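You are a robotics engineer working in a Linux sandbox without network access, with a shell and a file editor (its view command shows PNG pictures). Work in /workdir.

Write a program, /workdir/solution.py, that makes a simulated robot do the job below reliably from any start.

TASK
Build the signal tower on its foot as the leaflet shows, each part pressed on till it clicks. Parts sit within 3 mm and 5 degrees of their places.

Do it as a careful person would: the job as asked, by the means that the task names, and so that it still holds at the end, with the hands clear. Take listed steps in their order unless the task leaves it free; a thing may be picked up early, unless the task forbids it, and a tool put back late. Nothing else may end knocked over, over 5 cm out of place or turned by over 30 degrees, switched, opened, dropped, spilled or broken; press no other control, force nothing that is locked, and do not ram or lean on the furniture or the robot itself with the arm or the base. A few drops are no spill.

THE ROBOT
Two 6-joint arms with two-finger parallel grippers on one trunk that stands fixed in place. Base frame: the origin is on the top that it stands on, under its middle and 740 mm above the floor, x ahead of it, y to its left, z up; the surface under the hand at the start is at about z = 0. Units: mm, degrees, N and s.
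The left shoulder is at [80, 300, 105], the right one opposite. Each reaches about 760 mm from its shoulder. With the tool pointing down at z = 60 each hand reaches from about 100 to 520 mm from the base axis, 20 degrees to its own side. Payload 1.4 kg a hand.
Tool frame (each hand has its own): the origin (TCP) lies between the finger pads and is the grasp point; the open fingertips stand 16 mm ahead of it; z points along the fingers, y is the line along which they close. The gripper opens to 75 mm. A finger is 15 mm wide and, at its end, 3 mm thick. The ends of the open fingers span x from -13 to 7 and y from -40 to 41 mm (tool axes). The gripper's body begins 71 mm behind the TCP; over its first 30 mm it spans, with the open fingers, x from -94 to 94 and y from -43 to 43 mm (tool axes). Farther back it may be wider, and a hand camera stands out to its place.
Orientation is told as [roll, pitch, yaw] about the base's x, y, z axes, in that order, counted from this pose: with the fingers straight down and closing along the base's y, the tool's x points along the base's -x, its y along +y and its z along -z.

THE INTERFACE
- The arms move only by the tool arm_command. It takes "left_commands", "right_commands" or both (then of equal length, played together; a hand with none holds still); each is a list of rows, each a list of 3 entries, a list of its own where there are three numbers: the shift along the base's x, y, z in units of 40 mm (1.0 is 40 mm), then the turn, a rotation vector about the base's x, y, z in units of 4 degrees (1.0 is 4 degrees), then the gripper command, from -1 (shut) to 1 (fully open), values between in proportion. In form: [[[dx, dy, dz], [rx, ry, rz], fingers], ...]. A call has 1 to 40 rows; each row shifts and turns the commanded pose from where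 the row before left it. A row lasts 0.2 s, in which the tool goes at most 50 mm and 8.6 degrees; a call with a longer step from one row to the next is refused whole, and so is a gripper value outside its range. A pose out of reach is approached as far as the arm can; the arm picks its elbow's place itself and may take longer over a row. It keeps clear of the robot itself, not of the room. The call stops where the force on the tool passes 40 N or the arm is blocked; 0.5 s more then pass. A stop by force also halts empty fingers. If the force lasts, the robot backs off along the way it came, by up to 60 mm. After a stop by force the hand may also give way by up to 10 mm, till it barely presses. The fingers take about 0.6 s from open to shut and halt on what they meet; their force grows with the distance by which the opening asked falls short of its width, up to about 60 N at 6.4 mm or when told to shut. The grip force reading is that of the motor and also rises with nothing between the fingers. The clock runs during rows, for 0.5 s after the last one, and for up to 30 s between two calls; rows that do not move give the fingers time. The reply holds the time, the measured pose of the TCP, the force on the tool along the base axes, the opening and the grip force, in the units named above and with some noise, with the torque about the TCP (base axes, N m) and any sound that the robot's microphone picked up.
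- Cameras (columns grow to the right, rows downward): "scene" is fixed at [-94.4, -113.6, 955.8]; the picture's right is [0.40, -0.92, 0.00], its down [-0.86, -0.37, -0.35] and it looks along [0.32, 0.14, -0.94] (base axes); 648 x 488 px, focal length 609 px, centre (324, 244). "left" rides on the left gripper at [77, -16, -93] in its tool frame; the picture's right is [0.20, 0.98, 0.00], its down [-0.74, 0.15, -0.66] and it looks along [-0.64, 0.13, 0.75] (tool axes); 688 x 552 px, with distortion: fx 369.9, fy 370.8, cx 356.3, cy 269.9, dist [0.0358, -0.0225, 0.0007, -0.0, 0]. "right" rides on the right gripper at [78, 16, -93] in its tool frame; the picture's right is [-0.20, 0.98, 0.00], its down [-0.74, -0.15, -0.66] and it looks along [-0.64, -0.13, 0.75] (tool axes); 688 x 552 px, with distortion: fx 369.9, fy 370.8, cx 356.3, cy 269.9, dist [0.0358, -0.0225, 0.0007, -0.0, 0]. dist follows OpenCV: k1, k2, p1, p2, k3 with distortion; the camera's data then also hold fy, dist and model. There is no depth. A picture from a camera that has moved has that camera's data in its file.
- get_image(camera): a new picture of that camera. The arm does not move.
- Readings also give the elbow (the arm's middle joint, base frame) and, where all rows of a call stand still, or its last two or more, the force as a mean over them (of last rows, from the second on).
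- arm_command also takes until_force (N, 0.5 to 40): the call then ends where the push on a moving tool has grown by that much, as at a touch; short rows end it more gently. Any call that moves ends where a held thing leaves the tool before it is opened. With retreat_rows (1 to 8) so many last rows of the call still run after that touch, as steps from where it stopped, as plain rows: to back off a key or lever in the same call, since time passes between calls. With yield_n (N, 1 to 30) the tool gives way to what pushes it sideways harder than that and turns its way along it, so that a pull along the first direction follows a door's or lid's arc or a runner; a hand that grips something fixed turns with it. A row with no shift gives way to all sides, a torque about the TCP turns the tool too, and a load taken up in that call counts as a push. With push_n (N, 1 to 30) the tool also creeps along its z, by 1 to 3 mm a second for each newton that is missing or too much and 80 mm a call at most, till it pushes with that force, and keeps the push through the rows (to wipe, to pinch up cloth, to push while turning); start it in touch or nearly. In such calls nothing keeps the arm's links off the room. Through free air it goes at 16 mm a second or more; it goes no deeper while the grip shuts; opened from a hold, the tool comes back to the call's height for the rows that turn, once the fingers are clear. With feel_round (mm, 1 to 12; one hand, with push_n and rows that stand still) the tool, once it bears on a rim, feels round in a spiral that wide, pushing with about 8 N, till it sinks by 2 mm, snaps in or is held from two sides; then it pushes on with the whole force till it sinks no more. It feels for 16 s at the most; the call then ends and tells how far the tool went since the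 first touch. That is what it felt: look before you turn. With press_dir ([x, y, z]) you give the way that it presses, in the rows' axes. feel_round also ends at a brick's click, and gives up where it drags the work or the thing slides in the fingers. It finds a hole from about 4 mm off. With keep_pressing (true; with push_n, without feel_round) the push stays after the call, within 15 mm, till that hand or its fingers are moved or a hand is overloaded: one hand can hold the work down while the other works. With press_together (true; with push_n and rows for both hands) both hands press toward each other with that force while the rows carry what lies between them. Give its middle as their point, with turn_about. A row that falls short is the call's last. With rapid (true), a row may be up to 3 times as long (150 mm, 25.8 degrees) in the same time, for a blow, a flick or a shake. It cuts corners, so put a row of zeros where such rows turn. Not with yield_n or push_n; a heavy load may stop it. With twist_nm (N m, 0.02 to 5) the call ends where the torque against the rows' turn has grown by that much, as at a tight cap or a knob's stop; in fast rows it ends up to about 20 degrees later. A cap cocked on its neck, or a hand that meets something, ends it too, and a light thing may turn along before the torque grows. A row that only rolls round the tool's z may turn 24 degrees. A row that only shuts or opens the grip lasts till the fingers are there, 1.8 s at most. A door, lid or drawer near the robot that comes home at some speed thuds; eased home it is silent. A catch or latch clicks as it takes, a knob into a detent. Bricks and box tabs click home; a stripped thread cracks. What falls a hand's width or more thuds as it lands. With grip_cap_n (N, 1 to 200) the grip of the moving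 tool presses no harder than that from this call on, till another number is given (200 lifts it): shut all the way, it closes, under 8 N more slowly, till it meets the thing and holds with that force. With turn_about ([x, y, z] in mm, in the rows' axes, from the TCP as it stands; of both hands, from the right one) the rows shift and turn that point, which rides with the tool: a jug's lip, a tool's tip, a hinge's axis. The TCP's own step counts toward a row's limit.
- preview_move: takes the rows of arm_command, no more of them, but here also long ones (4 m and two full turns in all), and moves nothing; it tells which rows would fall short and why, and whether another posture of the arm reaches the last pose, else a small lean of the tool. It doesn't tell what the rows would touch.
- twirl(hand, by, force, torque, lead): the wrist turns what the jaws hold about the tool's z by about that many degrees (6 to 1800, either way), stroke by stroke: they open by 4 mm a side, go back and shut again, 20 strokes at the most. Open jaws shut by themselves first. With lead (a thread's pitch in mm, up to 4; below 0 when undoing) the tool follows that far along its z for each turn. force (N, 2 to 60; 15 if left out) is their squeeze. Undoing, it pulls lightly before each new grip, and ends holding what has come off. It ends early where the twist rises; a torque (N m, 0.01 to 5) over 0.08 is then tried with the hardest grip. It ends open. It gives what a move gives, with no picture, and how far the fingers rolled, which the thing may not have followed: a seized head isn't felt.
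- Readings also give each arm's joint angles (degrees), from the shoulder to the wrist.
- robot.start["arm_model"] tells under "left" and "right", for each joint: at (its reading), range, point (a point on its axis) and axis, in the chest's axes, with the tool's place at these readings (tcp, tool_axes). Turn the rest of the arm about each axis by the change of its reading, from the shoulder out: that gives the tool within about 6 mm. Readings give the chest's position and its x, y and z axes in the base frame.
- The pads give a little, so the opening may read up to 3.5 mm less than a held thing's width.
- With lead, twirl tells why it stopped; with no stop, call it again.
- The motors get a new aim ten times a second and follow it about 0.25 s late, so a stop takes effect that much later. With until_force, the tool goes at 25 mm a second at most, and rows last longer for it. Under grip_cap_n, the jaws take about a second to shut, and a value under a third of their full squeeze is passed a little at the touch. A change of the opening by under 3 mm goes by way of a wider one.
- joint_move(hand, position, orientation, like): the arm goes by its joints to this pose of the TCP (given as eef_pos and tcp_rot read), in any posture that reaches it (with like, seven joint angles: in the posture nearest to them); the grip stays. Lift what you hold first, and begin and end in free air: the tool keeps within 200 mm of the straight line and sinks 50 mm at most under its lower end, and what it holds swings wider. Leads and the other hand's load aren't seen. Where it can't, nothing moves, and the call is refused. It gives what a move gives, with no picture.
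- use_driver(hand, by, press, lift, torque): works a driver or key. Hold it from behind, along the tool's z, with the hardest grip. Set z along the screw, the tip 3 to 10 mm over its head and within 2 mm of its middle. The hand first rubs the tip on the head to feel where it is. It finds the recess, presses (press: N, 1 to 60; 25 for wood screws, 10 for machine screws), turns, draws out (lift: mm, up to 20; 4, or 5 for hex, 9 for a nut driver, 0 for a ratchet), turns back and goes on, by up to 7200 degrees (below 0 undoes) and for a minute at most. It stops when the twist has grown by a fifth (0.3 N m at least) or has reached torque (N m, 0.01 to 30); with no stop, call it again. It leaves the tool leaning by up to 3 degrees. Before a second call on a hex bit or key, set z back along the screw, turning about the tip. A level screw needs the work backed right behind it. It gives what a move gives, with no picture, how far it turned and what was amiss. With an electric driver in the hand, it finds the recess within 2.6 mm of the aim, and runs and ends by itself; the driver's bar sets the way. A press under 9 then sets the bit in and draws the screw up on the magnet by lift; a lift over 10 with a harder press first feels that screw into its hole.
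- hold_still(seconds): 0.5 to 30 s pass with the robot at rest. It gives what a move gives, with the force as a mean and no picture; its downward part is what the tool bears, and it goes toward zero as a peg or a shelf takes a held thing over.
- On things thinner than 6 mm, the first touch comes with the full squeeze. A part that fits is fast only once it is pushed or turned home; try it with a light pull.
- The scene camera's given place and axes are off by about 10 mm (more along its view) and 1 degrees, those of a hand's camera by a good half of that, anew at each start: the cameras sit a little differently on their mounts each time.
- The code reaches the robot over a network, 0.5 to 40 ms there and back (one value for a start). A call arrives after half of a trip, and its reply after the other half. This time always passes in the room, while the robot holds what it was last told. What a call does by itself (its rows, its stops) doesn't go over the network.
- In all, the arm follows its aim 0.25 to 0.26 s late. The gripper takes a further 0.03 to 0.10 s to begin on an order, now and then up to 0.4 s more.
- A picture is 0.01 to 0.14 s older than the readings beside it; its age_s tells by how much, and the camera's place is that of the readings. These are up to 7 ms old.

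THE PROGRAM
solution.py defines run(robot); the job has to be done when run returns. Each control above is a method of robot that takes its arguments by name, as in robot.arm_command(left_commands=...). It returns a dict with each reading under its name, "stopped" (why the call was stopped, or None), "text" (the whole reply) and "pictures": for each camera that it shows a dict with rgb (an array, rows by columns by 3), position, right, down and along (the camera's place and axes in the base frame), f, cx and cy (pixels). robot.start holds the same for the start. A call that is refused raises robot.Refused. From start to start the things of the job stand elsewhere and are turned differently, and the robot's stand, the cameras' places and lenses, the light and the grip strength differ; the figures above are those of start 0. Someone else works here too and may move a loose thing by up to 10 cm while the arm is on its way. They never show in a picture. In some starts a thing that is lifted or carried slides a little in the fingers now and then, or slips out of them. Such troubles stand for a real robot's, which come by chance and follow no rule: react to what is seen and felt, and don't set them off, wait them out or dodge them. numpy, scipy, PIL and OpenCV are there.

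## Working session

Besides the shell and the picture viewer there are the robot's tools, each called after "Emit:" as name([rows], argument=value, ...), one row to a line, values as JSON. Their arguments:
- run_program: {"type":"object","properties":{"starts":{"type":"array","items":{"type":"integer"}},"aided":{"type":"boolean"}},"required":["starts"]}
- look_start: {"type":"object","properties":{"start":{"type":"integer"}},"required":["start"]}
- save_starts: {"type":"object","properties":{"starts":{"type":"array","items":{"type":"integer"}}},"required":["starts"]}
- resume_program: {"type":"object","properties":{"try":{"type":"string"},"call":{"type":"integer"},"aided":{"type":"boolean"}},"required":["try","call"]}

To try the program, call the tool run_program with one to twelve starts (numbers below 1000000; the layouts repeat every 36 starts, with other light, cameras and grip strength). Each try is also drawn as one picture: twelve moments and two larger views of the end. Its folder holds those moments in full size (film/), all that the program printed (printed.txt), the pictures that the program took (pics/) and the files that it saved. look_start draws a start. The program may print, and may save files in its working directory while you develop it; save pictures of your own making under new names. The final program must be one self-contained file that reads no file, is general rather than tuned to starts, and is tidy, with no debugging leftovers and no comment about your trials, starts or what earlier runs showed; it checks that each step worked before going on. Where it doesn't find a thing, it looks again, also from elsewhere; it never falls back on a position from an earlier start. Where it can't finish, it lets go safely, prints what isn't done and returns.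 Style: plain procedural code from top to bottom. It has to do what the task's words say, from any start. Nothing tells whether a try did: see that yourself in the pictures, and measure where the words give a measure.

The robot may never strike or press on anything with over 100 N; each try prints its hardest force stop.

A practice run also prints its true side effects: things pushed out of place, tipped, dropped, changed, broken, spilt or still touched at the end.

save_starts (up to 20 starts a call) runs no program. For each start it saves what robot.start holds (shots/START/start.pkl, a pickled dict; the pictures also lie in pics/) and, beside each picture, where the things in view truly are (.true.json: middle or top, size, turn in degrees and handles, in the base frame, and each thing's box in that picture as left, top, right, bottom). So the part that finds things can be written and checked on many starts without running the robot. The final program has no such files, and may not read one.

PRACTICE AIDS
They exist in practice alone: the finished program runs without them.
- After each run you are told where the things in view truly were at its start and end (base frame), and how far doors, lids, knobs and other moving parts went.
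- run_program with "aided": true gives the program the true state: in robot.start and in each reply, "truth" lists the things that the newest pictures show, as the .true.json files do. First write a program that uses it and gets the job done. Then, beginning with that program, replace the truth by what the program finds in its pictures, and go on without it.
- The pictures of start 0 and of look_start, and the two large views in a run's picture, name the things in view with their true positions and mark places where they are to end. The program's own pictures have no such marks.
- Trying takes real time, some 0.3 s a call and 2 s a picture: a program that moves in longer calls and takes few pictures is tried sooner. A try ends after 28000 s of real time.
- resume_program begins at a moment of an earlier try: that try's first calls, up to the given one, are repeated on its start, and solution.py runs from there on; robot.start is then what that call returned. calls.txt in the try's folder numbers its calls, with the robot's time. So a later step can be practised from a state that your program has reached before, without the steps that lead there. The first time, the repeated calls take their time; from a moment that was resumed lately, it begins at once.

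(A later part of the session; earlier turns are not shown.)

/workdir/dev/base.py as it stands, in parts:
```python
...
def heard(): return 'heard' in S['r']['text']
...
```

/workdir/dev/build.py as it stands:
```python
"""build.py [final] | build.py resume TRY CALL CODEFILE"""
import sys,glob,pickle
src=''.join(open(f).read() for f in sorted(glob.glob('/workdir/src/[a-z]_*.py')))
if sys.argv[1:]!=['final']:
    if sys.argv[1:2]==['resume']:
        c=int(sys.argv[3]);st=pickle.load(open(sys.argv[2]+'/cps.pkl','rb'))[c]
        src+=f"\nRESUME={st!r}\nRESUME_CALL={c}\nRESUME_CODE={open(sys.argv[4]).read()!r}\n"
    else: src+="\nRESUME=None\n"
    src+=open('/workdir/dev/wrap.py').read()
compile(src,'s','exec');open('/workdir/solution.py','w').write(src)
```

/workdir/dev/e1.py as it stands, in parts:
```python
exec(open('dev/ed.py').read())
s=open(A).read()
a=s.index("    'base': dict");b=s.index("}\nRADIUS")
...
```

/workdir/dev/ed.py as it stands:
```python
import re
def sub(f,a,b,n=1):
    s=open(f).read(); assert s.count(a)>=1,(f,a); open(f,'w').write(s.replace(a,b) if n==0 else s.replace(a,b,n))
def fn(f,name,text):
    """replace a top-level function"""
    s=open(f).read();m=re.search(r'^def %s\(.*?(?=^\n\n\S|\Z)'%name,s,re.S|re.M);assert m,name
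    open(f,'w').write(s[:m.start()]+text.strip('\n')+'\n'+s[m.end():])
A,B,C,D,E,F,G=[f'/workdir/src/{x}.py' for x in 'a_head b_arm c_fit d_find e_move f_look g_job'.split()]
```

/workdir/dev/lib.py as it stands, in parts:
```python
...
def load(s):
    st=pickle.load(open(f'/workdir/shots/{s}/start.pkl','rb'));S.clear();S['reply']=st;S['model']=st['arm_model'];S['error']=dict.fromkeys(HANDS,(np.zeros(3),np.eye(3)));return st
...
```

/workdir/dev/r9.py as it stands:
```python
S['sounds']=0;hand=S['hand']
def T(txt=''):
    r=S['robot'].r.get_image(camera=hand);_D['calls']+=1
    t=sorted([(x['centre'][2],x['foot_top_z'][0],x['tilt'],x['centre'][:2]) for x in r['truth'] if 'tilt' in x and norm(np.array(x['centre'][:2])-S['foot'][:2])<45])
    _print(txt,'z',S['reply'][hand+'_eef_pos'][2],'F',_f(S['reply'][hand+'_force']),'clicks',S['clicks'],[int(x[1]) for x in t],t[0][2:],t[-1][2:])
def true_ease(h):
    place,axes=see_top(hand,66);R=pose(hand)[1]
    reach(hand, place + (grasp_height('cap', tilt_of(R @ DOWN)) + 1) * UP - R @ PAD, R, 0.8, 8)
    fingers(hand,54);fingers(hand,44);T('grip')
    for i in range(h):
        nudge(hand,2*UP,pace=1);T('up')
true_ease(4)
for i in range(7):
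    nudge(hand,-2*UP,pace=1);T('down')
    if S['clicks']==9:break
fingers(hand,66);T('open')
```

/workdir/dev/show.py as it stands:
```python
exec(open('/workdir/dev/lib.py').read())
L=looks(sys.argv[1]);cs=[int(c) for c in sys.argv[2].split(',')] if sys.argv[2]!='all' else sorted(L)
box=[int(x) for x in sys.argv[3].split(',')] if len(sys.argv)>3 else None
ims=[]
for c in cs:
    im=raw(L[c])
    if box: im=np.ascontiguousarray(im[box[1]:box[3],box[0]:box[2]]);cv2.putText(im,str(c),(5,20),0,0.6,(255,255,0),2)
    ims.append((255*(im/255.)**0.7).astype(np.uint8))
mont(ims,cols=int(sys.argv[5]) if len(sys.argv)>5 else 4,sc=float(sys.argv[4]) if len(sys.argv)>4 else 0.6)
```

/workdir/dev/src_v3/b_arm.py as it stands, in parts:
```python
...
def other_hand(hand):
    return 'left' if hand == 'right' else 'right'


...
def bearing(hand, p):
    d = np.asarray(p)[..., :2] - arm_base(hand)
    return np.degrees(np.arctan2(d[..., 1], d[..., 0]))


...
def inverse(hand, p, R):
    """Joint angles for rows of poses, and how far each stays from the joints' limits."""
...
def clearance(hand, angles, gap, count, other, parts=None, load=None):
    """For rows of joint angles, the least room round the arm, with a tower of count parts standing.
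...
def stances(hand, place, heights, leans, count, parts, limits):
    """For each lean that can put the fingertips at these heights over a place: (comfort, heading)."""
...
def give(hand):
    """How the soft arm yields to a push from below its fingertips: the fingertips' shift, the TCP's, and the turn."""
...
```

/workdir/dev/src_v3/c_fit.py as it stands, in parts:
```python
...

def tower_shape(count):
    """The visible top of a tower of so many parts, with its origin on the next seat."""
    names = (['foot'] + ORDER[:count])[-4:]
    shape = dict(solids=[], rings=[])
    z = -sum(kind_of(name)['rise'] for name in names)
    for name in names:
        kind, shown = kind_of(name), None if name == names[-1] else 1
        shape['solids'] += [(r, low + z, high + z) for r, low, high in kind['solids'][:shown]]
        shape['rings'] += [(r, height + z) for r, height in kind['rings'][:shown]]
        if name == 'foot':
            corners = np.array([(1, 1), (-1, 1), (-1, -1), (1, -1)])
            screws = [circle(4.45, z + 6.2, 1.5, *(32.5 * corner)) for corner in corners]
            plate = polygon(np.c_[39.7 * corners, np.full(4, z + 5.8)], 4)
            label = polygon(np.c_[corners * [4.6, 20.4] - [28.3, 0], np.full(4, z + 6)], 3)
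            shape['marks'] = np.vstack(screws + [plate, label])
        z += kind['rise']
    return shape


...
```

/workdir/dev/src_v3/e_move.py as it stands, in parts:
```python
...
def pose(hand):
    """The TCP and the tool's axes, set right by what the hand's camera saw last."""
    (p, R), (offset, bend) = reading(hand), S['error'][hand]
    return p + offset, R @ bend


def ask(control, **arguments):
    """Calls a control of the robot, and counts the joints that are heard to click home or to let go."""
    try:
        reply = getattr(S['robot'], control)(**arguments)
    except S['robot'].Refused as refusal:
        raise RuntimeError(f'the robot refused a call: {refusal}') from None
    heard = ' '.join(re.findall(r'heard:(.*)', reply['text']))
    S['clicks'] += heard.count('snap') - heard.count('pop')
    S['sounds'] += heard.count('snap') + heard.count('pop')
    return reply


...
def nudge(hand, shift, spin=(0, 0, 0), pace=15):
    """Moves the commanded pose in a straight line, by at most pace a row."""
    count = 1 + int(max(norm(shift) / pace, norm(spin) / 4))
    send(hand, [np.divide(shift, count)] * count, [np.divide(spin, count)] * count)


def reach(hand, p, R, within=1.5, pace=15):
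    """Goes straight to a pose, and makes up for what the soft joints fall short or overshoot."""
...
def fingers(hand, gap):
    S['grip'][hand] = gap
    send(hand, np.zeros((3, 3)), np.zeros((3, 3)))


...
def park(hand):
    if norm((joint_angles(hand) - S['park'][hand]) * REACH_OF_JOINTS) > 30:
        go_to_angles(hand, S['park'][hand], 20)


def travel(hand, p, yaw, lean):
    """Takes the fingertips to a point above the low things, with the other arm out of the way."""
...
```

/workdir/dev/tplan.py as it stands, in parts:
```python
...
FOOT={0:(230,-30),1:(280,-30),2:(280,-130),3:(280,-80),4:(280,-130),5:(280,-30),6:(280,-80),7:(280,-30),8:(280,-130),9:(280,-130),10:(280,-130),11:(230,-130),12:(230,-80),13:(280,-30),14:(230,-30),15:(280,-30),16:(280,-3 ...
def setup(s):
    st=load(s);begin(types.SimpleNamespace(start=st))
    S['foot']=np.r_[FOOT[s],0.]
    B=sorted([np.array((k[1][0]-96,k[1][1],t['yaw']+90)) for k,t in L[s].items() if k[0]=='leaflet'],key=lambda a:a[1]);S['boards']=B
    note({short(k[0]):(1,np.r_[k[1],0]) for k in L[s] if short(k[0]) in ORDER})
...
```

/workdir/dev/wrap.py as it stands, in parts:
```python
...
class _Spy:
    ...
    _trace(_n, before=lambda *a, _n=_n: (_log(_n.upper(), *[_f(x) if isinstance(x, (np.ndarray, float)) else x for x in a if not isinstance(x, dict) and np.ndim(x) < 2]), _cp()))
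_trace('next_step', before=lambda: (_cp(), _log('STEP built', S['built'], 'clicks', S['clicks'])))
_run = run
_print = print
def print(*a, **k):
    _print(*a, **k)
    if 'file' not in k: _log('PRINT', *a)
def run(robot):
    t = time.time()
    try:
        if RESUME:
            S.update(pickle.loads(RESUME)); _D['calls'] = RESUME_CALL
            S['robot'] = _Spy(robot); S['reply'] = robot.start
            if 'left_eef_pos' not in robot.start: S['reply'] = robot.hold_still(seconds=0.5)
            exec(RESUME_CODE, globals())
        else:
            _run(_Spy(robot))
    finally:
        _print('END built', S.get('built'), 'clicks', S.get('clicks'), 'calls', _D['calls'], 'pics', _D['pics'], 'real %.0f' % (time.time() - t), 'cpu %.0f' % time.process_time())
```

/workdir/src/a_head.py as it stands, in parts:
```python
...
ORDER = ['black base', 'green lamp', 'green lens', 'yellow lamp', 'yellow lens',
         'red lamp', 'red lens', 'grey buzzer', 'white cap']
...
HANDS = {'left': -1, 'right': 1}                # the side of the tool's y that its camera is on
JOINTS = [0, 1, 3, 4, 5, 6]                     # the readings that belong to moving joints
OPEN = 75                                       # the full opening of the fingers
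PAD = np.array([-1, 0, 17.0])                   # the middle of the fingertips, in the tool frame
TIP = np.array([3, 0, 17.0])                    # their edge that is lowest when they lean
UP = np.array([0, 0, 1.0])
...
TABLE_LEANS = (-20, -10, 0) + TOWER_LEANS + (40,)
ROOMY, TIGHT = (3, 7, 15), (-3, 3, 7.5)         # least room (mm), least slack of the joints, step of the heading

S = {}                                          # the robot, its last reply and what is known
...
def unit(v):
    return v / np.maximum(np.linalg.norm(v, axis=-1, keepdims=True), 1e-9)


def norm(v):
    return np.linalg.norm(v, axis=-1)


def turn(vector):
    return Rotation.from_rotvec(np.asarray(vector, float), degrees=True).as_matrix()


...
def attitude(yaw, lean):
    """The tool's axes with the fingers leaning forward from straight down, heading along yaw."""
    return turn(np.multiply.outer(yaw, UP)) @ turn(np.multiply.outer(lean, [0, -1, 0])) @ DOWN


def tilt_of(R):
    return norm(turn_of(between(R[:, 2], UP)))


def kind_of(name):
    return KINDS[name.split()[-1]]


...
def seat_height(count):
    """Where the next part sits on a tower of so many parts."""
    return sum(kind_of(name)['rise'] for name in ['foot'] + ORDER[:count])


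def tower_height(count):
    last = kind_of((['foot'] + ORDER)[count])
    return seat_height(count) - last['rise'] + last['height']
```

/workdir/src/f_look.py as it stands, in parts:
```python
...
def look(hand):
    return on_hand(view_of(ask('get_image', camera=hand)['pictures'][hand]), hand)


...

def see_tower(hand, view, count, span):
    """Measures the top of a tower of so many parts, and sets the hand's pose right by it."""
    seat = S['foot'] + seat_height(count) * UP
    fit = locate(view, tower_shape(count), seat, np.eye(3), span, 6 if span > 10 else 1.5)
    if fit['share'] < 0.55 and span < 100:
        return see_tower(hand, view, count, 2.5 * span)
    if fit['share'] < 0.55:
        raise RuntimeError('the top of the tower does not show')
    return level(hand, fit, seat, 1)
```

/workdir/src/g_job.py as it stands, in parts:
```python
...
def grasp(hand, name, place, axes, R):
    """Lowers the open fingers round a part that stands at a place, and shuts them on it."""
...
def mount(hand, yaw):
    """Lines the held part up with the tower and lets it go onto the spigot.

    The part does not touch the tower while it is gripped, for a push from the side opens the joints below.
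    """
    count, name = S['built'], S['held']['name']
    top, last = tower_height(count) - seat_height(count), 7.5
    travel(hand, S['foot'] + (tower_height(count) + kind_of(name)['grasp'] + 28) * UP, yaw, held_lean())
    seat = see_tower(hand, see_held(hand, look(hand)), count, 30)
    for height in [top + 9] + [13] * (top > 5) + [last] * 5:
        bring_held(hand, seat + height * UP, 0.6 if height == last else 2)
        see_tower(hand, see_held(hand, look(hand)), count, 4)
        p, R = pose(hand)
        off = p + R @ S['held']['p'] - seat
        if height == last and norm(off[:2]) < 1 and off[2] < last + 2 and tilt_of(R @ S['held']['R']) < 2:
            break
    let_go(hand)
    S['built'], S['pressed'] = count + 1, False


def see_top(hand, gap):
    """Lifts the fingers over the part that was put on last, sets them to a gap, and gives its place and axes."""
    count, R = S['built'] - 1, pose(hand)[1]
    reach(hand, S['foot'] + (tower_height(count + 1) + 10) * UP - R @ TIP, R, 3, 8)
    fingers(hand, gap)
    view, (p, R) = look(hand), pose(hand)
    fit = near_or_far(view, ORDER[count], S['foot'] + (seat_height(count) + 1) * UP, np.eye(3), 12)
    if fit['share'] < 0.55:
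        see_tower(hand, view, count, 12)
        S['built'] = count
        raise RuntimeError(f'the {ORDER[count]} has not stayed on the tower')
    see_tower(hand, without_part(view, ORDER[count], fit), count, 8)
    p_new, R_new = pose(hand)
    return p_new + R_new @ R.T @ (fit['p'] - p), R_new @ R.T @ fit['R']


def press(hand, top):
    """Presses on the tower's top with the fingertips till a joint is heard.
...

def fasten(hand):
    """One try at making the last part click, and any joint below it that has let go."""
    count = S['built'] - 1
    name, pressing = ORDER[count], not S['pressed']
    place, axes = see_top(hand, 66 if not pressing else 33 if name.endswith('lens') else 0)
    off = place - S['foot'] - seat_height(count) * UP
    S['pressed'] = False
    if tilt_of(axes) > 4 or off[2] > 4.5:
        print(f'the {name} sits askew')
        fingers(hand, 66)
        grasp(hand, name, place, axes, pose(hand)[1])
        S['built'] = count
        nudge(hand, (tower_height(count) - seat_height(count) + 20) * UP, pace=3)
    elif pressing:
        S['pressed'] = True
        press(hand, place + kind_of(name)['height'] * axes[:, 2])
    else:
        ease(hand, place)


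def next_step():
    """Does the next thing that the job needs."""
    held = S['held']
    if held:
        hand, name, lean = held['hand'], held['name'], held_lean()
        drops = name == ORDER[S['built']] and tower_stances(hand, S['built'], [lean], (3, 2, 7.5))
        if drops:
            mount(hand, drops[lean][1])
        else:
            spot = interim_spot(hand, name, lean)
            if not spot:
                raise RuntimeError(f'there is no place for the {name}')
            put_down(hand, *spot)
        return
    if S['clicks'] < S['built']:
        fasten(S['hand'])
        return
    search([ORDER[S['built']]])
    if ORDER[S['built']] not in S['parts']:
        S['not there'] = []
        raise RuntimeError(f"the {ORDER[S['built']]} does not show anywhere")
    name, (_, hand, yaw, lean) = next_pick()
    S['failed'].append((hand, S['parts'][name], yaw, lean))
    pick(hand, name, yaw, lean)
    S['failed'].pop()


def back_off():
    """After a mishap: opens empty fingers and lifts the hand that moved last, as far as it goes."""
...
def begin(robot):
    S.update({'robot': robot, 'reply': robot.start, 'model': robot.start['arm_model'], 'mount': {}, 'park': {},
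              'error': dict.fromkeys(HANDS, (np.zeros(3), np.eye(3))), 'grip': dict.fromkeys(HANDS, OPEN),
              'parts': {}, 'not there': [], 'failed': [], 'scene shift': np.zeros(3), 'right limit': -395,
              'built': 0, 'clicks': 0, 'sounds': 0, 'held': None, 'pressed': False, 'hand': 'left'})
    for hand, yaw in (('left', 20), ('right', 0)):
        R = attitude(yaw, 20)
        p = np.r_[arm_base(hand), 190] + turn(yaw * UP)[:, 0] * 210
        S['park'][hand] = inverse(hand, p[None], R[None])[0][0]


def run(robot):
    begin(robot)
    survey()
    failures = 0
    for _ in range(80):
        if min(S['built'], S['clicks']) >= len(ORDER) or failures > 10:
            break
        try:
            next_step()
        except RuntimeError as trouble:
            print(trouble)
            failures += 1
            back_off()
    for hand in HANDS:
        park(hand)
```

```bash
cd /workdir && head -5 dev/r9.py > dev/rT.py && cat dev/rT.py > dev/r10.py && cat >> dev/r10.py <<'E'
place,axes=see_top(hand,0);top=place+17*UP
R,(way,shift,spin)=pose(hand)[1],give(hand)
touch=top+unit(way*[1,1,0])
reach(hand,touch+4*UP-R@TIP,R,1.2,4)
nudge(hand,(touch-R@TIP-pose(hand)[0])*UP,pace=2);T('touch')
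try:
  for i in range(16):
    nudge(hand,-4*shift,-4*spin,2)
    if i>3:T('d%d'%(4*i+4))
    if S['clicks']==9 or S['reply'][hand+'_force'][2]>36:break
except RuntimeError as e: _print(e)
E
python3 dev/build.py resume runs/022_start0 328 dev/r10.py; grep -B6 -A3 "pop, snap" runs/022_start34/log.txt | cut -c1-170 | head -12
```

```text
[218]    mv l 3 [0.0,0.0,0.0] > [233.3,116.0,205.8] [0.3,-22.1,-47.8] F [1.7,-0.5,1.5] g 0.0
[219]    pic left ('yellow le', [230.0, 120.0, 125.0], 107.0, 0) ('red lamp ', [230.0, 120.0, 159.0], 140.0, 0)
[219]   locate (8, 6) share 0.74 9.6 d [1.9,0.5,-1.1] tilt [0.3,-0.7]
[219] PRESS left
[220]    mv l 3 [6.8,-5.7,-6.3] > [238.1,111.5,199.6] [0.3,-21.9,-47.8] F [-0.3,0.2,0.5] g 0.0
[221]    mv l 2 [1.4,-0.8,-0.1] > [239.0,110.3,198.9] [0.3,-21.7,-47.8] F [-0.5,1.9,-2.6] g 0.0
[222]    mv l 7 [-8.6,9.1,-5.8] > [233.7,116.4,194.8] [-0.1,-19.3,-47.6] F [-0.2,-1.0,1.4] g 0.0 heard: pop, snap
[222] PRINT [222] heard: pop, snap
[223]    mv l 3 [-2.9,3.0,-1.9] > [230.5,119.8,193.4] [-0.2,-18.0,-47.6] F [-0.1,0.7,0.6] g 0.0
[224]    mv l 3 [-2.9,3.0,-1.9] > [226.8,123.8,190.2] [-0.2,-16.3,-47.6] F [1.6,-1.8,1.8] g 0.0
[225]    mv l 3 [-2.9,3.0,-1.9] > [223.3,126.4,188.6] [-0.3,-15.1,-47.7] F [2.5,-0.3,0.7] g 0.0
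```

Emit:
resume_program(try="022_start0", call=328, aided=true)

```text
start 0: the program ran to its end; ended at 414 s after 27 calls; force stops 0; side effects: st lid is still touched; picture: runs/032_start0/film.png
truly, at the start (base frame, mm): black terminal base middle [314.0, 103.0, 15.0], turned 6.0 degrees; green lamp unit middle [34.0, -101.0, 19.0], turned -60.0 degrees; green lens middle [271.0, 300.0, 19.0], turned -11.0 degrees; yellow lamp unit middle [98.0, 41.0, 19.0], turned 122.0 degrees; yellow lens middle [270.0, 189.0, 19.0], turned 150.0 degrees; red lamp unit middle [168.0, -102.0, 19.0], turned 132.0 degrees; red lens middle [240.0, -188.0, 19.0], turned 45.0 degrees; grey buzzer middle [355.0, -85.0, 14.0], turned -179.0 degrees; white top cap middle [115.0, 165.0, 9.0], turned 162.0 degrees; orange finger pin middle [270.0, 405.0, 24.0], turned -90.0 degrees; leaflet middle [523.0, -130.0, 133.0], turned -88.0 degrees; brass air fitting middle [175.0, 462.0, 20.0], turned -90.0 degrees; brass air fitting middle [175.0, 508.0, 20.0], turned -90.0 degrees; leaflet middle [499.0, 670.0, 133.0], turned -90.0 degrees
truly, at the end (base frame, mm): black terminal base middle [230.0, -30.0, 41.0], turned -19.0 degrees; green lamp unit middle [230.0, -30.0, 69.0], turned -15.0 degrees; green lens middle [230.0, -30.0, 80.0], turned -101.0 degrees; yellow lamp unit middle [231.0, -30.0, 113.0], turned -143.0 degrees; yellow lens middle [231.0, -29.0, 124.0], turned 139.0 degrees; red lamp unit middle [231.0, -29.0, 157.0], turned -170.0 degrees; red lens middle [231.0, -29.0, 168.0], turned 25.0 degrees; grey buzzer middle [232.0, -29.0, 195.0], turned -174.0 degrees; white top cap middle [232.0, -29.0, 212.0], turned 121.0 degrees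; orange finger pin middle [270.0, 405.0, 24.0], turned -90.0 degrees; orange finger pin middle [270.0, 445.0, 24.0], turned -90.0 degrees; orange finger pin middle [270.0, 485.0, 24.0], turned -90.0 degrees; brass air fitting middle [175.0, 462.0, 20.0], turned -90.0 degrees; orange finger pin middle [270.0, 525.0, 24.0], turned -90.0 degrees; brass air fitting middle [175.0, 508.0, 20.0], turned -90.0 degrees; leaflet middle [523.0, -130.0, 133.0], turned -88.0 degrees
touch z 236.0 F [0.7,1.8,2.8] clicks 8 [26, 50, 62, 94, 106, 138, 150, 182, 204] (0, [230.0, -30.0]) (1, [231.0, -28.0])
d20 z 233.0 F [-0.8,0.6,13.5] clicks 8 [26, 50, 62, 94, 106, 138, 150, 182, 204] (0, [230.0, -30.0]) (1, [231.0, -30.0])
d24 z 231.4 F [-0.7,0.5,13.9] clicks 8 [26, 50, 62, 94, 106, 138, 150, 182, 204] (0, [230.0, -30.0]) (0, [231.0, -31.0])
d28 z 229.5 F [-0.1,1.9,17.3] clicks 8 [26, 50, 62, 94, 106, 138, 150, 182, 204] (0, [230.0, -30.0]) (1, [230.0, -31.0])
d32 z 227.3 F [0.4,1.4,19.0] clicks 8 [26, 50, 62, 94, 106, 138, 150, 182, 204] (0, [230.0, -30.0]) (1, [230.0, -32.0])
[348] heard: pop, pop
d36 z 226.5 F [0.5,2.2,23.8] clicks 6 [26, 50, 62, 94, 106, 138, 150, 182, 204] (0, [230.0, -30.0]) (1, [230.0, -32.0])
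[350] heard: pop, pop, snap
d40 z 225.3 F [-2.4,-0.5,24.7] clicks 5 [26, 50, 62, 94, 106, 138, 150, 182, 204] (0, [230.0, -30.0]) (1, [231.0, -30.0])
[352] heard: pop, pop
d44 z 224.7 F [0.4,1.9,33.1] clicks 3 [26, 50, 62, 94, 106, 138, 150, 182, 204] (0, [230.0, -30.0]) (1, [231.0, -30.0])
[354] heard: pop, pop
d48 z 223.6 F [-0.1,-0.4,37.3] clicks 1 [26, 50, 62, 94, 105, 137, 149, 181, 203] (0, [230.0, -30.0]) (1, [232.0, -29.0])
END built 9 clicks 1 calls 355 pics 1 real 40 cpu 1
```

```bash
cd /workdir && grep -n "STEP built" runs/022_start0/log.txt | head -12 && cat dev/rT.py > dev/r11.py && cat >> dev/r11.py <<'E'
n=S['built'];c0=S['clicks'];R=pose(hand)[1]
def grip_at(z):
    reach(hand,S['foot']+(tower_height(n)+12)*UP-R@TIP,R,3,8);fingers(hand,66)
    see_tower(hand,look(hand),n,8)
    reach(hand,S['foot']+z*UP-R@PAD,R,0.8,8);fingers(hand,54);fingers(hand,44);T('grip')
grip_at(26+10)
for i in range(8):
    nudge(hand,2*UP,pace=1);T('up')
    if S['clicks']<c0:break
nudge(hand,2*UP,pace=1);T('up')
fingers(hand,66);T('open')
place,axes=see_top(hand,33 if ORDER[n-1].endswith('lens') else 0);T('top')
press(hand,place+kind_of(ORDER[n-1])['height']*UP);T('pressed')
E
```

```text
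27:[11] STEP built 0 clicks 0
54:[23] STEP built 0 clicks 0
69:[30] STEP built 0 clicks 0
95:[41] STEP built 0 clicks 0
110:[48] STEP built 0 clicks 0
137:[60] STEP built 0 clicks 0
178:[78] STEP built 1 clicks 1
205:[90] STEP built 1 clicks 1
239:[105] STEP built 2 clicks 2
265:[116] STEP built 2 clicks 2
305:[133] STEP built 3 clicks 3
332:[145] STEP built 3 clicks 3
```

```bash
cd /workdir && python3 dev/build.py resume runs/022_start0 105 dev/r11.py
```

```text
(no output)
```

Emit:
resume_program(try="022_start0", call=105, aided=true)

```text
start 0: the program ran to its end; ended at 174 s after 35 calls; force stops 0; side effects: none; picture: runs/033_start0/film.png
truly, at the start (base frame, mm): black terminal base middle [314.0, 103.0, 15.0], turned 6.0 degrees; green lamp unit middle [34.0, -101.0, 19.0], turned -60.0 degrees; green lens middle [271.0, 300.0, 19.0], turned -11.0 degrees; yellow lamp unit middle [98.0, 41.0, 19.0], turned 122.0 degrees; yellow lens middle [270.0, 189.0, 19.0], turned 150.0 degrees; red lamp unit middle [168.0, -102.0, 19.0], turned 132.0 degrees; red lens middle [240.0, -188.0, 19.0], turned 45.0 degrees; grey buzzer middle [355.0, -85.0, 14.0], turned -179.0 degrees; white top cap middle [115.0, 165.0, 9.0], turned 162.0 degrees; orange finger pin middle [270.0, 405.0, 24.0], turned -90.0 degrees; leaflet middle [523.0, -130.0, 133.0], turned -88.0 degrees; brass air fitting middle [175.0, 462.0, 20.0], turned -90.0 degrees; brass air fitting middle [175.0, 508.0, 20.0], turned -90.0 degrees; leaflet middle [499.0, 670.0, 133.0], turned -90.0 degrees
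truly, at the end (base frame, mm): black terminal base middle [230.0, -30.0, 41.0], turned -19.0 degrees; green lamp unit middle [230.0, -30.0, 69.0], turned -15.0 degrees; green lens middle [271.0, 300.0, 19.0], turned -11.0 degrees; yellow lamp unit middle [98.0, 41.0, 19.0], turned 122.0 degrees; yellow lens middle [270.0, 189.0, 19.0], turned 150.0 degrees; red lamp unit middle [133.0, -142.0, 19.0], turned 157.0 degrees; red lens middle [240.0, -188.0, 19.0], turned 45.0 degrees; grey buzzer middle [355.0, -85.0, 14.0], turned -179.0 degrees; white top cap middle [115.0, 165.0, 9.0], turned 162.0 degrees; leaflet middle [523.0, -130.0, 133.0], turned -88.0 degrees
[112] heard: pop
grip z 48.1 F [-1.4,2.0,-0.5] clicks 1 [26, 50] (0, [230.0, -30.0]) (0, [230.0, -30.0])
up z 49.4 F [0.2,1.0,-0.2] clicks 1 [27, 51] (0, [230.0, -30.0]) (0, [230.0, -30.0])
up z 51.3 F [-0.9,2.0,-1.4] clicks 1 [29, 53] (0, [230.0, -30.0]) (0, [230.0, -30.0])
open z 51.4 F [-1.0,1.4,-1.0] clicks 1 [27, 51] (0, [230.0, -30.0]) (0, [230.0, -30.0])
top z 112.5 F [0.5,-2.4,1.3] clicks 1 [27, 51] (0, [230.0, -30.0]) (0, [230.0, -30.0])
pressed z 115.3 F [-1.8,2.8,-0.8] clicks 1 [26, 50] (0, [230.0, -30.0]) (0, [230.0, -30.0])
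END built 2 clicks 1 calls 140 pics 2 real 67 cpu 3
```

```bash
cd /workdir && cat dev/rT.py > dev/r11.py && cat >> dev/r11.py <<'E'
n=S['built'];c0=S['clicks'];R=pose(hand)[1]
def grip_at(z):
    reach(hand,S['foot']+(tower_height(n)+12)*UP-R@TIP,R,3,8);fingers(hand,66)
    see_tower(hand,look(hand),n,8)
    reach(hand,S['foot']+z*UP-R@PAD,R,0.8,8);fingers(hand,54);fingers(hand,44);T('grip')
grip_at(26+10)
for i in range(8):
    nudge(hand,2*UP,pace=1);T('up')
    if S['clicks']<c0:break
nudge(hand,2*UP,pace=1);T('up')
way,shift,spin=give(hand)
nudge(hand,-3*UP,pace=1);T('down')
for i in range(8):
    nudge(hand,-2*shift,-2*spin,2);T('down')
    if S['clicks']==c0:break
fingers(hand,66);T('open')
E
python3 dev/build.py resume runs/022_start0 105 dev/r11.py
```

```text
(no output)
```

Emit:
resume_program(try="022_start0", call=105, aided=true)

```text
start 0: the program ran to its end; ended at 153 s after 17 calls; force stops 0; side effects: none; picture: runs/034_start0/film.png
truly, at the start (base frame, mm): black terminal base middle [314.0, 103.0, 15.0], turned 6.0 degrees; green lamp unit middle [34.0, -101.0, 19.0], turned -60.0 degrees; green lens middle [271.0, 300.0, 19.0], turned -11.0 degrees; yellow lamp unit middle [98.0, 41.0, 19.0], turned 122.0 degrees; yellow lens middle [270.0, 189.0, 19.0], turned 150.0 degrees; red lamp unit middle [168.0, -102.0, 19.0], turned 132.0 degrees; red lens middle [240.0, -188.0, 19.0], turned 45.0 degrees; grey buzzer middle [355.0, -85.0, 14.0], turned -179.0 degrees; white top cap middle [115.0, 165.0, 9.0], turned 162.0 degrees; orange finger pin middle [270.0, 405.0, 24.0], turned -90.0 degrees; leaflet middle [523.0, -130.0, 133.0], turned -88.0 degrees; brass air fitting middle [175.0, 462.0, 20.0],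 turned -90.0 degrees; brass air fitting middle [175.0, 508.0, 20.0], turned -90.0 degrees; leaflet middle [499.0, 670.0, 133.0], turned -90.0 degrees
truly, at the end (base frame, mm): black terminal base middle [230.0, -30.0, 41.0], turned -19.0 degrees; green lamp unit middle [230.0, -30.0, 69.0], turned -15.0 degrees; yellow lamp unit middle [98.0, 41.0, 19.0], turned 122.0 degrees; yellow lens middle [270.0, 189.0, 19.0], turned 150.0 degrees; red lamp unit middle [133.0, -142.0, 19.0], turned 157.0 degrees; red lens middle [240.0, -188.0, 19.0], turned 45.0 degrees; grey buzzer middle [355.0, -85.0, 14.0], turned -179.0 degrees; white top cap middle [115.0, 165.0, 9.0], turned 162.0 degrees; leaflet middle [523.0, -130.0, 133.0], turned -88.0 degrees
[111] heard: pop
grip z 49.8 F [0.2,-1.4,4.7] clicks 1 [26, 50] (0, [230.0, -30.0]) (0, [230.0, -30.0])
up z 50.1 F [0.3,0.0,-1.9] clicks 1 [26, 50] (0, [230.0, -30.0]) (0, [230.0, -30.0])
up z 51.8 F [-0.2,0.8,-1.4] clicks 1 [28, 52] (0, [230.0, -30.0]) (0, [230.0, -30.0])
down z 50.7 F [1.0,-1.5,2.6] clicks 1 [27, 51] (0, [230.0, -30.0]) (0, [230.0, -30.0])
down z 49.9 F [0.7,-2.9,3.6] clicks 2 [26, 50] (0, [230.0, -30.0]) (0, [230.0, -30.0])
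open z 48.9 F [-0.8,2.1,-0.5] clicks 2 [26, 50] (0, [230.0, -30.0]) (0, [230.0, -30.0])
END built 2 clicks 2 calls 122 pics 1 real 33 cpu 2
```

```bash
cd /workdir && cat dev/tplan.py; python3 - <<'E'
exec(open('/workdir/dev/lib.py').read())
st=load(0);print(np.array(st['arm_model']['left']['range'])[JOINTS])
E
```

```text
exec(open('/workdir/dev/lib.py').read())
import types
L=pickle.load(open('/workdir/dev/layouts.pkl','rb'))
FOOT={0:(230,-30),1:(280,-30),2:(280,-130),3:(280,-80),4:(280,-130),5:(280,-30),6:(280,-80),7:(280,-30),8:(280,-130),9:(280,-130),10:(280,-130),11:(230,-130),12:(230,-80),13:(280,-30),14:(230,-30),15:(280,-30),16:(280,-30),17:(280,-30),18:(180,-30),19:(280,-30),20:(280,-30),21:(280,-30),22:(280,-130),23:(280,-130),24:(280,70),25:(280,-130),26:(280,-130),27:(280,-30),28:(280,-130),29:(280,-30),30:(280,-30),31:(280,-130),32:(280,-30),33:(230,-30),34:(230,120),35:(280,70)}
def setup(s):
    st=load(s);begin(types.SimpleNamespace(start=st))
    S['foot']=np.r_[FOOT[s],0.]
    B=sorted([np.array((k[1][0]-96,k[1][1],t['yaw']+90)) for k,t in L[s].items() if k[0]=='leaflet'],key=lambda a:a[1]);S['boards']=B
    note({short(k[0]):(1,np.r_[k[1],0]) for k in L[s] if short(k[0]) in ORDER})
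if __name__=='__main__':
  for s in list(range(36))[int(sys.argv[1])::2]:
    setup(s);t=time.time();out=[]
    while S['built']<9:
        try: name,plan=next_pick()
        except RuntimeError: name=ORDER[S['built']];out.append(f"NONE{S['parts'].pop(name)}");S['built']+=1;continue
        if name==ORDER[S['built']] and tower_stances(plan[1],S['built'],[plan[3]],(3,2,7.5)):
            out.append(f"{plan[1][0]}{plan[3]:.0f}/{plan[0]:.0f}");S['parts'].pop(name);S['built']+=1
        else:
            p=interim_spot(plan[1],name,plan[3])[0];out.append(f"[{ORDER.index(name)}{plan[1][0]}{plan[3]:.0f}/{plan[0]:.0f} {S['parts'][name][:2].astype(int).tolist()}>{p[:2].astype(int).tolist()}]".replace(', ',','));S['parts'][name]=p
    print(s,' '.join(out),'%.0fs'%(time.time()-t),flush=True)
[[-148.  173.]
 [ -88.  118.]
 [   2.  175.]
 [ -88.   88.]
 [   2.  178.]
 [-118.  118.]]
```

```bash
cd /workdir && cat > dev/t41.py <<'E'
__name__='x';exec(open('/workdir/dev/tplan.py').read())
seen=set()
for s in range(36):
    setup(s);key=(FOOT[s],round(S['boards'][0][0]/15))
    if key in seen: continue
    seen.add(key);out=[]
    for hand in HANDS:
        swing,lean=(a.ravel() for a in np.meshgrid(np.arange(-180,180,7.5),(-50,-55,-60,-65,-70)))
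        yaw=bearing(hand,S['foot'])+swing;R=attitude(yaw,lean)
        ang,slack=inverse(hand,S['foot']+44*UP-R@PAD,R)
        room=clearance(hand,ang,OPEN,9,S['park'][other_hand(hand)],[])
        ok=[k for k in np.argsort(-np.minimum(slack,20)-3*room) if slack[k]>3 and room[k]>-3]
        out.append(f"{hand[0]} n{len(ok)} "+' '.join(f'({swing[k]:.0f},{lean[k]},r{room[k]:.0f},s{slack[k]:.0f})' for k in ok[:3]))
    print(s,FOOT[s],S['boards'][0].round(),*out)
E
python3 dev/t41.py
```

```text
0 (230, -30) [ 427. -130.    2.] l n9 (105,-60,r3,s16) (112,-60,r3,s14) (120,-60,r3,s13) r n13 (-105,-60,r3,s17) (-112,-60,r3,s15) (-98,-60,r3,s14)
1 (280, -30) [458.  26.   2.] l n17 (-120,-60,r3,s22) (-112,-60,r3,s28) (-105,-60,r3,s24) r n20 (112,-60,r3,s29) (120,-60,r3,s28) (105,-60,r3,s25)
2 (280, -130) [483. -86.  -4.] l n12 (-112,-60,r3,s27) (-105,-60,r3,s17) (105,-60,r3,s14) r n24 (112,-60,r3,s32) (120,-60,r3,s29) (105,-60,r3,s23)
3 (280, -80) [479. -94.   6.] l n13 (-105,-60,r3,s22) (-112,-60,r3,s28) (-120,-60,r3,s16) r n26 (128,-60,r3,s24) (112,-60,r3,s30) (105,-60,r3,s24)
5 (280, -30) [491. -67.  -2.] l n20 (-105,-60,r3,s24) (-120,-60,r3,s22) (-112,-60,r3,s28) r n20 (112,-60,r3,s29) (105,-60,r3,s24) (120,-60,r3,s28)
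6 (280, -80) [489. -92.  -1.] l n14 (-112,-60,r3,s28) (-105,-60,r3,s22) (-120,-60,r3,s16) r n26 (112,-60,r3,s30) (120,-60,r3,s28) (105,-60,r3,s24)
7 (280, -30) [ 385. -120.   -7.] l n13 (-120,-60,r3,s22) (-105,-60,r3,s24) (-112,-60,r3,s28) r n11 (120,-60,r3,s28) (105,-60,r3,s24) (112,-60,r3,s29)
9 (280, -130) [ 471. -177.   -3.] l n12 (-112,-60,r3,s27) (-105,-60,r3,s17) (105,-60,r3,s14) r n24 (105,-60,r3,s23) (120,-60,r3,s29) (128,-60,r3,s28)
11 (230, -130) [432. -74.   1.] l n12 (-112,-60,r3,s28) (-105,-60,r3,s20) (105,-60,r3,s14) r n22 (-105,-60,r3,s21) (-112,-60,r3,s19) (-120,-60,r3,s17)
12 (230, -80) [432. -24.   3.] l n13 (-105,-60,r3,s23) (-112,-60,r3,s28) (105,-60,r3,s15) r n13 (-105,-60,r3,s20) (-112,-60,r3,s17) (-98,-60,r3,s15)
15 (280, -30) [480. -21.  -1.] l n20 (-105,-60,r3,s24) (-120,-60,r3,s22) (-112,-60,r3,s28) r n20 (120,-60,r3,s28) (112,-60,r3,s29) (105,-60,r3,s24)
18 (180, -30) [ 358. -107.    4.] l n3 (128,-60,r3,s14) (120,-60,r3,s13) (128,-65,r-1,s9) r n7 (-112,-60,r3,s16) (-120,-60,r3,s14) (-128,-60,r3,s13)
20 (280, -30) [440.  33.   2.] l n15 (-112,-60,r3,s28) (-120,-60,r3,s22) (-105,-60,r3,s24) r n18 (105,-60,r3,s25) (112,-60,r3,s29) (120,-60,r3,s28)
21 (280, -30) [453. -32.  -1.] l n17 (-105,-60,r3,s24) (-112,-60,r3,s28) (-120,-60,r3,s22) r n18 (112,-60,r3,s29) (105,-60,r3,s25) (120,-60,r3,s28)
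24 (280, 70) [464. 152.   6.] l n26 (-128,-60,r3,s22) (-112,-60,r3,s30) (-120,-60,r3,s28) r n14 (112,-60,r3,s28) (105,-60,r3,s22) (120,-60,r3,s17)
25 (280, -130) [ 441. -126.   -2.] l n9 (-112,-60,r3,s27) (-105,-60,r3,s17) (112,-60,r3,s13) r n23 (120,-60,r3,s29) (112,-60,r3,s32) (128,-60,r3,s28)
31 (280, -130) [ 447. -242.   -1.] l n10 (-112,-60,r3,s27) (-105,-60,r3,s17) (112,-60,r3,s13) r n24 (120,-60,r3,s29) (128,-60,r3,s28) (105,-60,r3,s23)
33 (230, -30) [430. -37.  -6.] l n12 (105,-60,r3,s16) (112,-60,r3,s14) (120,-60,r3,s13) r n12 (-105,-60,r3,s17) (-112,-60,r3,s15) (-120,-60,r3,s13)
34 (230, 120) [430. 172.   6.] l n18 (105,-60,r3,s21) (112,-60,r3,s19) (120,-60,r3,s16) r n11 (105,-60,r3,s21) (112,-60,r3,s28) (120,-60,r3,s15)
35 (280, 70) [490.  90.   0.] l n26 (-112,-60,r3,s30) (-105,-60,r3,s24) (-120,-60,r3,s28) r n14 (105,-60,r3,s22) (112,-60,r3,s28) (120,-60,r3,s17)
```

```bash
cd /workdir && cat > dev/e2.py <<'E'
exec(open('dev/ed.py').read())
sub(C,'''def tower_shape(count):
    """The visible top of a tower of so many parts, with its origin on the next seat."""
    names = (['foot'] + ORDER[:count])[-4:]''','''def tower_shape(count, levels=4):
    """The top levels of a tower of so many parts, with its origin on the next seat."""
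    names = (['foot'] + ORDER[:count])[-levels:]''')
sub(F,"def see_tower(hand, view, count, span):","def see_tower(hand, view, count, span, levels=4):")
sub(F,"tower_shape(count), seat","tower_shape(count, levels), seat")
sub(F,"return see_tower(hand, view, count, 2.5 * span)","return see_tower(hand, view, count, 2.5 * span, levels)")
sub(A,"ROOMY, TIGHT","SIDE_LEAN = -60                                 # for a grip round the standing tower\nROOMY, TIGHT")
sub(E,"""    S['clicks'] += heard.count('snap') - heard.count('pop')
    S['sounds'] += heard.count('snap') + heard.count('pop')
""","""    S['snaps'] += heard.count('snap')
    S['pops'] += heard.count('pop')
""")
fn(G,'press','''
def push(hand, most):
    """Pushes down with the fingertips till a joint clicks, and eases off again.

    The aim goes just the way that the arm yields, so that the tower gets no push from the side.
    """
    (_, shift, spin), (p, R) = give(hand), pose(hand)
    start, snaps, depth = p + R @ TIP, S['snaps'], 0
    while depth < most and S['snaps'] == snaps:
        p, R = pose(hand)
        if norm((p + R @ TIP - start)[:2]) > 8 or S['reply'][hand + '_force'][2] > 17:
            break
        nudge(hand, -2 * shift, -2 * spin, 2)
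        depth += 2
    nudge(hand, depth * shift, depth * spin, 2)


def press(hand, top):
    """Presses on the tower's top with the fingertips."""
    R, touch = pose(hand)[1], top + unit(give(hand)[0] * [1, 1, 0])
    reach(hand, touch + 4 * UP - R @ TIP, R, 1.2, 4)
    nudge(hand, (touch - R @ TIP - pose(hand)[0]) * UP, pace=2)
    push(hand, 26)
    nudge(hand, 12 * UP, pace=4)
''')
fn(G,'ease','''
def refasten(count):
    """Grips a low part of the finished tower from the side and pushes it home again.

    A joint that has let go does not click under a push that comes through the parts above it.
    """
    place = S['foot'] + (seat_height(count + 1) - 6) * UP
    plans = [(comfort, hand, yaw) for hand in HANDS
             for comfort, yaw in stances(hand, place, (0, 75), [SIDE_LEAN], len(ORDER), [], TIGHT).values()]
    if not plans:
        raise RuntimeError(f'no hand can get at the {ORDER[count]}')
    _, hand, yaw = max(plans)
    R, back = attitude(yaw, SIDE_LEAN), turn(yaw * UP)[:, 0]
    S['grip'][hand] = OPEN
    travel(hand, place + 60 * back + 80 * UP, yaw, SIDE_LEAN)
    for span, goal in ((40, place + 45 * back + 20 * UP), (8, place + 5 * UP), (4, place)):
        see_tower(hand, look(hand), len(ORDER), span, 10)
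        reach(hand, goal - R @ PAD, R, span / 4, 8)
    fingers(hand, 54)
    fingers(hand, 44)
    push(hand, 16)
    fingers(hand, OPEN)
    nudge(hand, 60 * back + 20 * UP, pace=8)
    nudge(hand, 60 * UP)
''')
fn(G,'fasten','''
def fasten(hand):
    """Presses the part that was put on last till it clicks; takes it up again if it sits askew or will not click."""
    count, name = S['built'] - 1, ORDER[S['built'] - 1]
    place, axes = see_top(hand, 33 if name.endswith('lens') else 0)
    if S['presses'] < 2 and tilt_of(axes) < 4 and place[2] < seat_height(count) + 4.5:
        S['presses'] += 1
        press(hand, place + kind_of(name)['height'] * axes[:, 2])
        return
    print(f'the {name} does not sit right')
    fingers(hand, 66)
    grasp(hand, name, place, axes, pose(hand)[1])
    S['built'] = count
    nudge(hand, (tower_height(count) - seat_height(count) + 20) * UP, pace=3)
''')
sub(G,"    S['built'], S['pressed'] = count + 1, False\n","    S.update(built=count + 1, presses=0, awaited=S['snaps'] + 1)\n")
sub(G,"        S['built'] = count\n        raise","        S.update(built=count, awaited=0)\n        raise")
sub(G,"    S['built'] = count\n    nudge","    S.update(built=count, awaited=0)\n    nudge")
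sub(G,"""    if S['clicks'] < S['built']:
        fasten(S['hand'])
        return
""","""    if S['snaps'] < S['awaited']:
        fasten(S['hand'])
        return
    if S['built'] == len(ORDER):
        S['repairs'] += 1
        refasten((open_joints() + S['repairs'] - 2) % 3)
        return
""")
sub(G,"def next_step():","def open_joints():\n    return S['built'] - S['snaps'] + S['pops']\n\n\ndef next_step():")
sub(G,"'built': 0, 'clicks': 0, 'sounds': 0, 'held': None, 'pressed': False, 'hand': 'left'}","'built': 0, 'snaps': 0, 'pops': 0, 'awaited': 0, 'repairs': 0, 'held': None, 'hand': 'left'}")
sub(G,"if min(S['built'], S['clicks']) >= len(ORDER) or failures > 10:","if S['built'] == len(ORDER) and open_joints() <= 0 or failures > 10 or S['repairs'] > 5:")
W='dev/wrap.py'
sub(W,"'clicks', S['clicks']","'snaps', S['snaps'], 'pops', S['pops']")
sub(W,"'clicks', S.get('clicks')","'snaps', S.get('snaps'), 'pops', S.get('pops')")
sub(W,"'ease', ","'refasten', 'push', ")
sub(W,"            S['robot'] = _Spy(robot)","            if 'snaps' not in S: S.update(snaps=S['clicks'], pops=0, awaited=0, repairs=0, presses=0)\n            S['robot'] = _Spy(robot)")
E
python3 dev/e2.py && cat > dev/r8.py <<'E'
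for _ in range(3):
    if S['built']==9 and open_joints()<=0: break
    try: next_step()
    except RuntimeError as t: print(t);back_off()
for hand in HANDS: park(hand)
E
python3 dev/build.py resume runs/022_start0 328 dev/r8.py
```

```text
(no output)
```

Emit:
resume_program(try="022_start0", call=328, aided=true)

```text
start 0: the program ran to its end; ended at 406 s after 9 calls; force stops 0; side effects: none; picture: runs/035_start0/film.png
truly, at the start (base frame, mm): black terminal base middle [314.0, 103.0, 15.0], turned 6.0 degrees; green lamp unit middle [34.0, -101.0, 19.0], turned -60.0 degrees; green lens middle [271.0, 300.0, 19.0], turned -11.0 degrees; yellow lamp unit middle [98.0, 41.0, 19.0], turned 122.0 degrees; yellow lens middle [270.0, 189.0, 19.0], turned 150.0 degrees; red lamp unit middle [168.0, -102.0, 19.0], turned 132.0 degrees; red lens middle [240.0, -188.0, 19.0], turned 45.0 degrees; grey buzzer middle [355.0, -85.0, 14.0], turned -179.0 degrees; white top cap middle [115.0, 165.0, 9.0], turned 162.0 degrees; orange finger pin middle [270.0, 405.0, 24.0], turned -90.0 degrees; leaflet middle [523.0, -130.0, 133.0], turned -88.0 degrees; brass air fitting middle [175.0, 462.0, 20.0], turned -90.0 degrees; brass air fitting middle [175.0, 508.0, 20.0], turned -90.0 degrees; leaflet middle [499.0, 670.0, 133.0], turned -90.0 degrees
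truly, at the end (base frame, mm): black terminal base middle [230.0, -30.0, 41.0], turned -19.0 degrees; green lamp unit middle [230.0, -30.0, 69.0], turned -15.0 degrees; green lens middle [230.0, -30.0, 81.0], turned -101.0 degrees; yellow lamp unit middle [230.0, -30.0, 113.0], turned -143.0 degrees; yellow lens middle [230.0, -30.0, 125.0], turned 139.0 degrees; red lamp unit middle [230.0, -30.0, 158.0], turned -170.0 degrees; red lens middle [230.0, -30.0, 169.0], turned 25.0 degrees; grey buzzer middle [230.0, -30.0, 196.0], turned -174.0 degrees; white top cap middle [230.0, -30.0, 213.0], turned 121.0 degrees; orange finger pin middle [270.0, 405.0, 24.0], turned -90.0 degrees; orange finger pin middle [270.0, 445.0, 24.0], turned -90.0 degrees; orange finger pin middle [270.0, 485.0, 24.0], turned -90.0 degrees; brass air fitting middle [175.0, 462.0, 20.0], turned -90.0 degrees; orange finger pin middle [270.0, 525.0, 24.0], turned -90.0 degrees; brass air fitting middle [175.0, 508.0, 20.0], turned -90.0 degrees; leaflet middle [523.0, -130.0, 133.0], turned -88.0 degrees
the left hand does not reach [279.  13. 124.]
the left hand does not reach [279.  13. 136.]
the right hand does not reach [270. -77. 168.]
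[336] right hand out of reach, approached as far as the arm can: row 2 (row 2: joint 4 at its end (1 is at the shoulder); short by 6.0 mm and 0.0 degrees)
END built 9 snaps 8 pops 0 calls 337 pics 0 real 16 cpu 1
```

```bash
cd /workdir && cut -c1-190 runs/035_start0/log.txt | head -60; python3 dev/show.py 035_start0 all 0,0,688,552 0.7 3
```

```text
[328] STEP built 9 snaps 8 pops 0
[328] REFASTEN 0
[328] TRAVEL left [279.2,13.4,124.0] 43.2 -60
[328] PARK right
[329]    mv r 11 [36.4,-269.4,-71.8] > [271.3,-300.0,190.2] [0.4,-19.9,-0.2] F [1.1,0.7,0.9] g 0.0
[329] PRINT the left hand does not reach [279.  13. 124.]
[329] BACK_OFF
[330]    mv r 3 [0.0,0.0,0.0] > [270.7,-300.3,189.7] [0.2,-19.9,-0.3] F [1.8,0.5,1.0] g 74.6
[331]    mv r 6 [0.0,0.0,50.0] > [271.0,-300.5,238.7] [0.2,-20.0,-0.2] F [-0.8,0.6,-2.7] g 74.6
[331] STEP built 9 snaps 8 pops 0
[331] REFASTEN 1
[331] TRAVEL left [279.2,13.4,136.0] 43.2 -60
[331] PARK right
[332]    mv r 2 [-1.0,0.5,-48.7] > [268.6,-299.5,190.3] [-0.1,-19.6,0.4] F [1.0,-0.3,1.9] g 74.6
[332] PRINT the left hand does not reach [279.  13. 136.]
[332] BACK_OFF
[333]    mv r 3 [0.0,0.0,0.0] > [268.5,-299.5,190.2] [-0.1,-19.6,0.4] F [1.7,0.5,1.1] g 74.6
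[334]    mv r 6 [0.0,0.0,50.0] > [268.8,-299.0,240.3] [-0.2,-20.0,0.5] F [-1.3,-1.3,-2.8] g 74.6
[334] STEP built 9 snaps 8 pops 0
[334] REFASTEN 2
[334] TRAVEL right [269.6,-77.0,168.0] -55.3 -60
[334] PARK left
[334] PRINT the right hand does not reach [270. -77. 168.]
[334] BACK_OFF
[335]    mv r 3 [0.0,0.0,0.0] > [268.9,-299.0,240.5] [-0.2,-20.1,0.5] F [-2.3,-0.6,-1.6] g 74.6
[336]    mv r 6 [0.0,0.0,50.0] > [269.6,-298.9,250.7] [-0.2,-20.1,0.5] F [-1.5,0.1,-2.0] g 74.6 right hand out of reach, approached as far as the arm can: row 2 (row 2: joint 4 at its end (1
[336] PRINT [336] right hand out of reach, approached as far as the arm can: row 2 (row 2: joint 4 at its end (1 is at the shoulder); short by 6.0 mm and 0.0 degrees)
[336] PARK left
[336] PARK right
[337]    mv r 3 [0.4,-1.1,-60.7] > [268.6,-300.5,190.3] [-0.1,-19.5,-0.1] F [1.9,-0.4,2.1] g 74.6Traceback (most recent call last):
  File "/workdir/dev/show.py", line 2, in <module>
    L=looks(sys.argv[1]);cs=[int(c) for c in sys.argv[2].split(',')] if sys.argv[2]!='all' else sorted(L)
  File "<string>", line 20, in looks
IndexError: list index out of range
```

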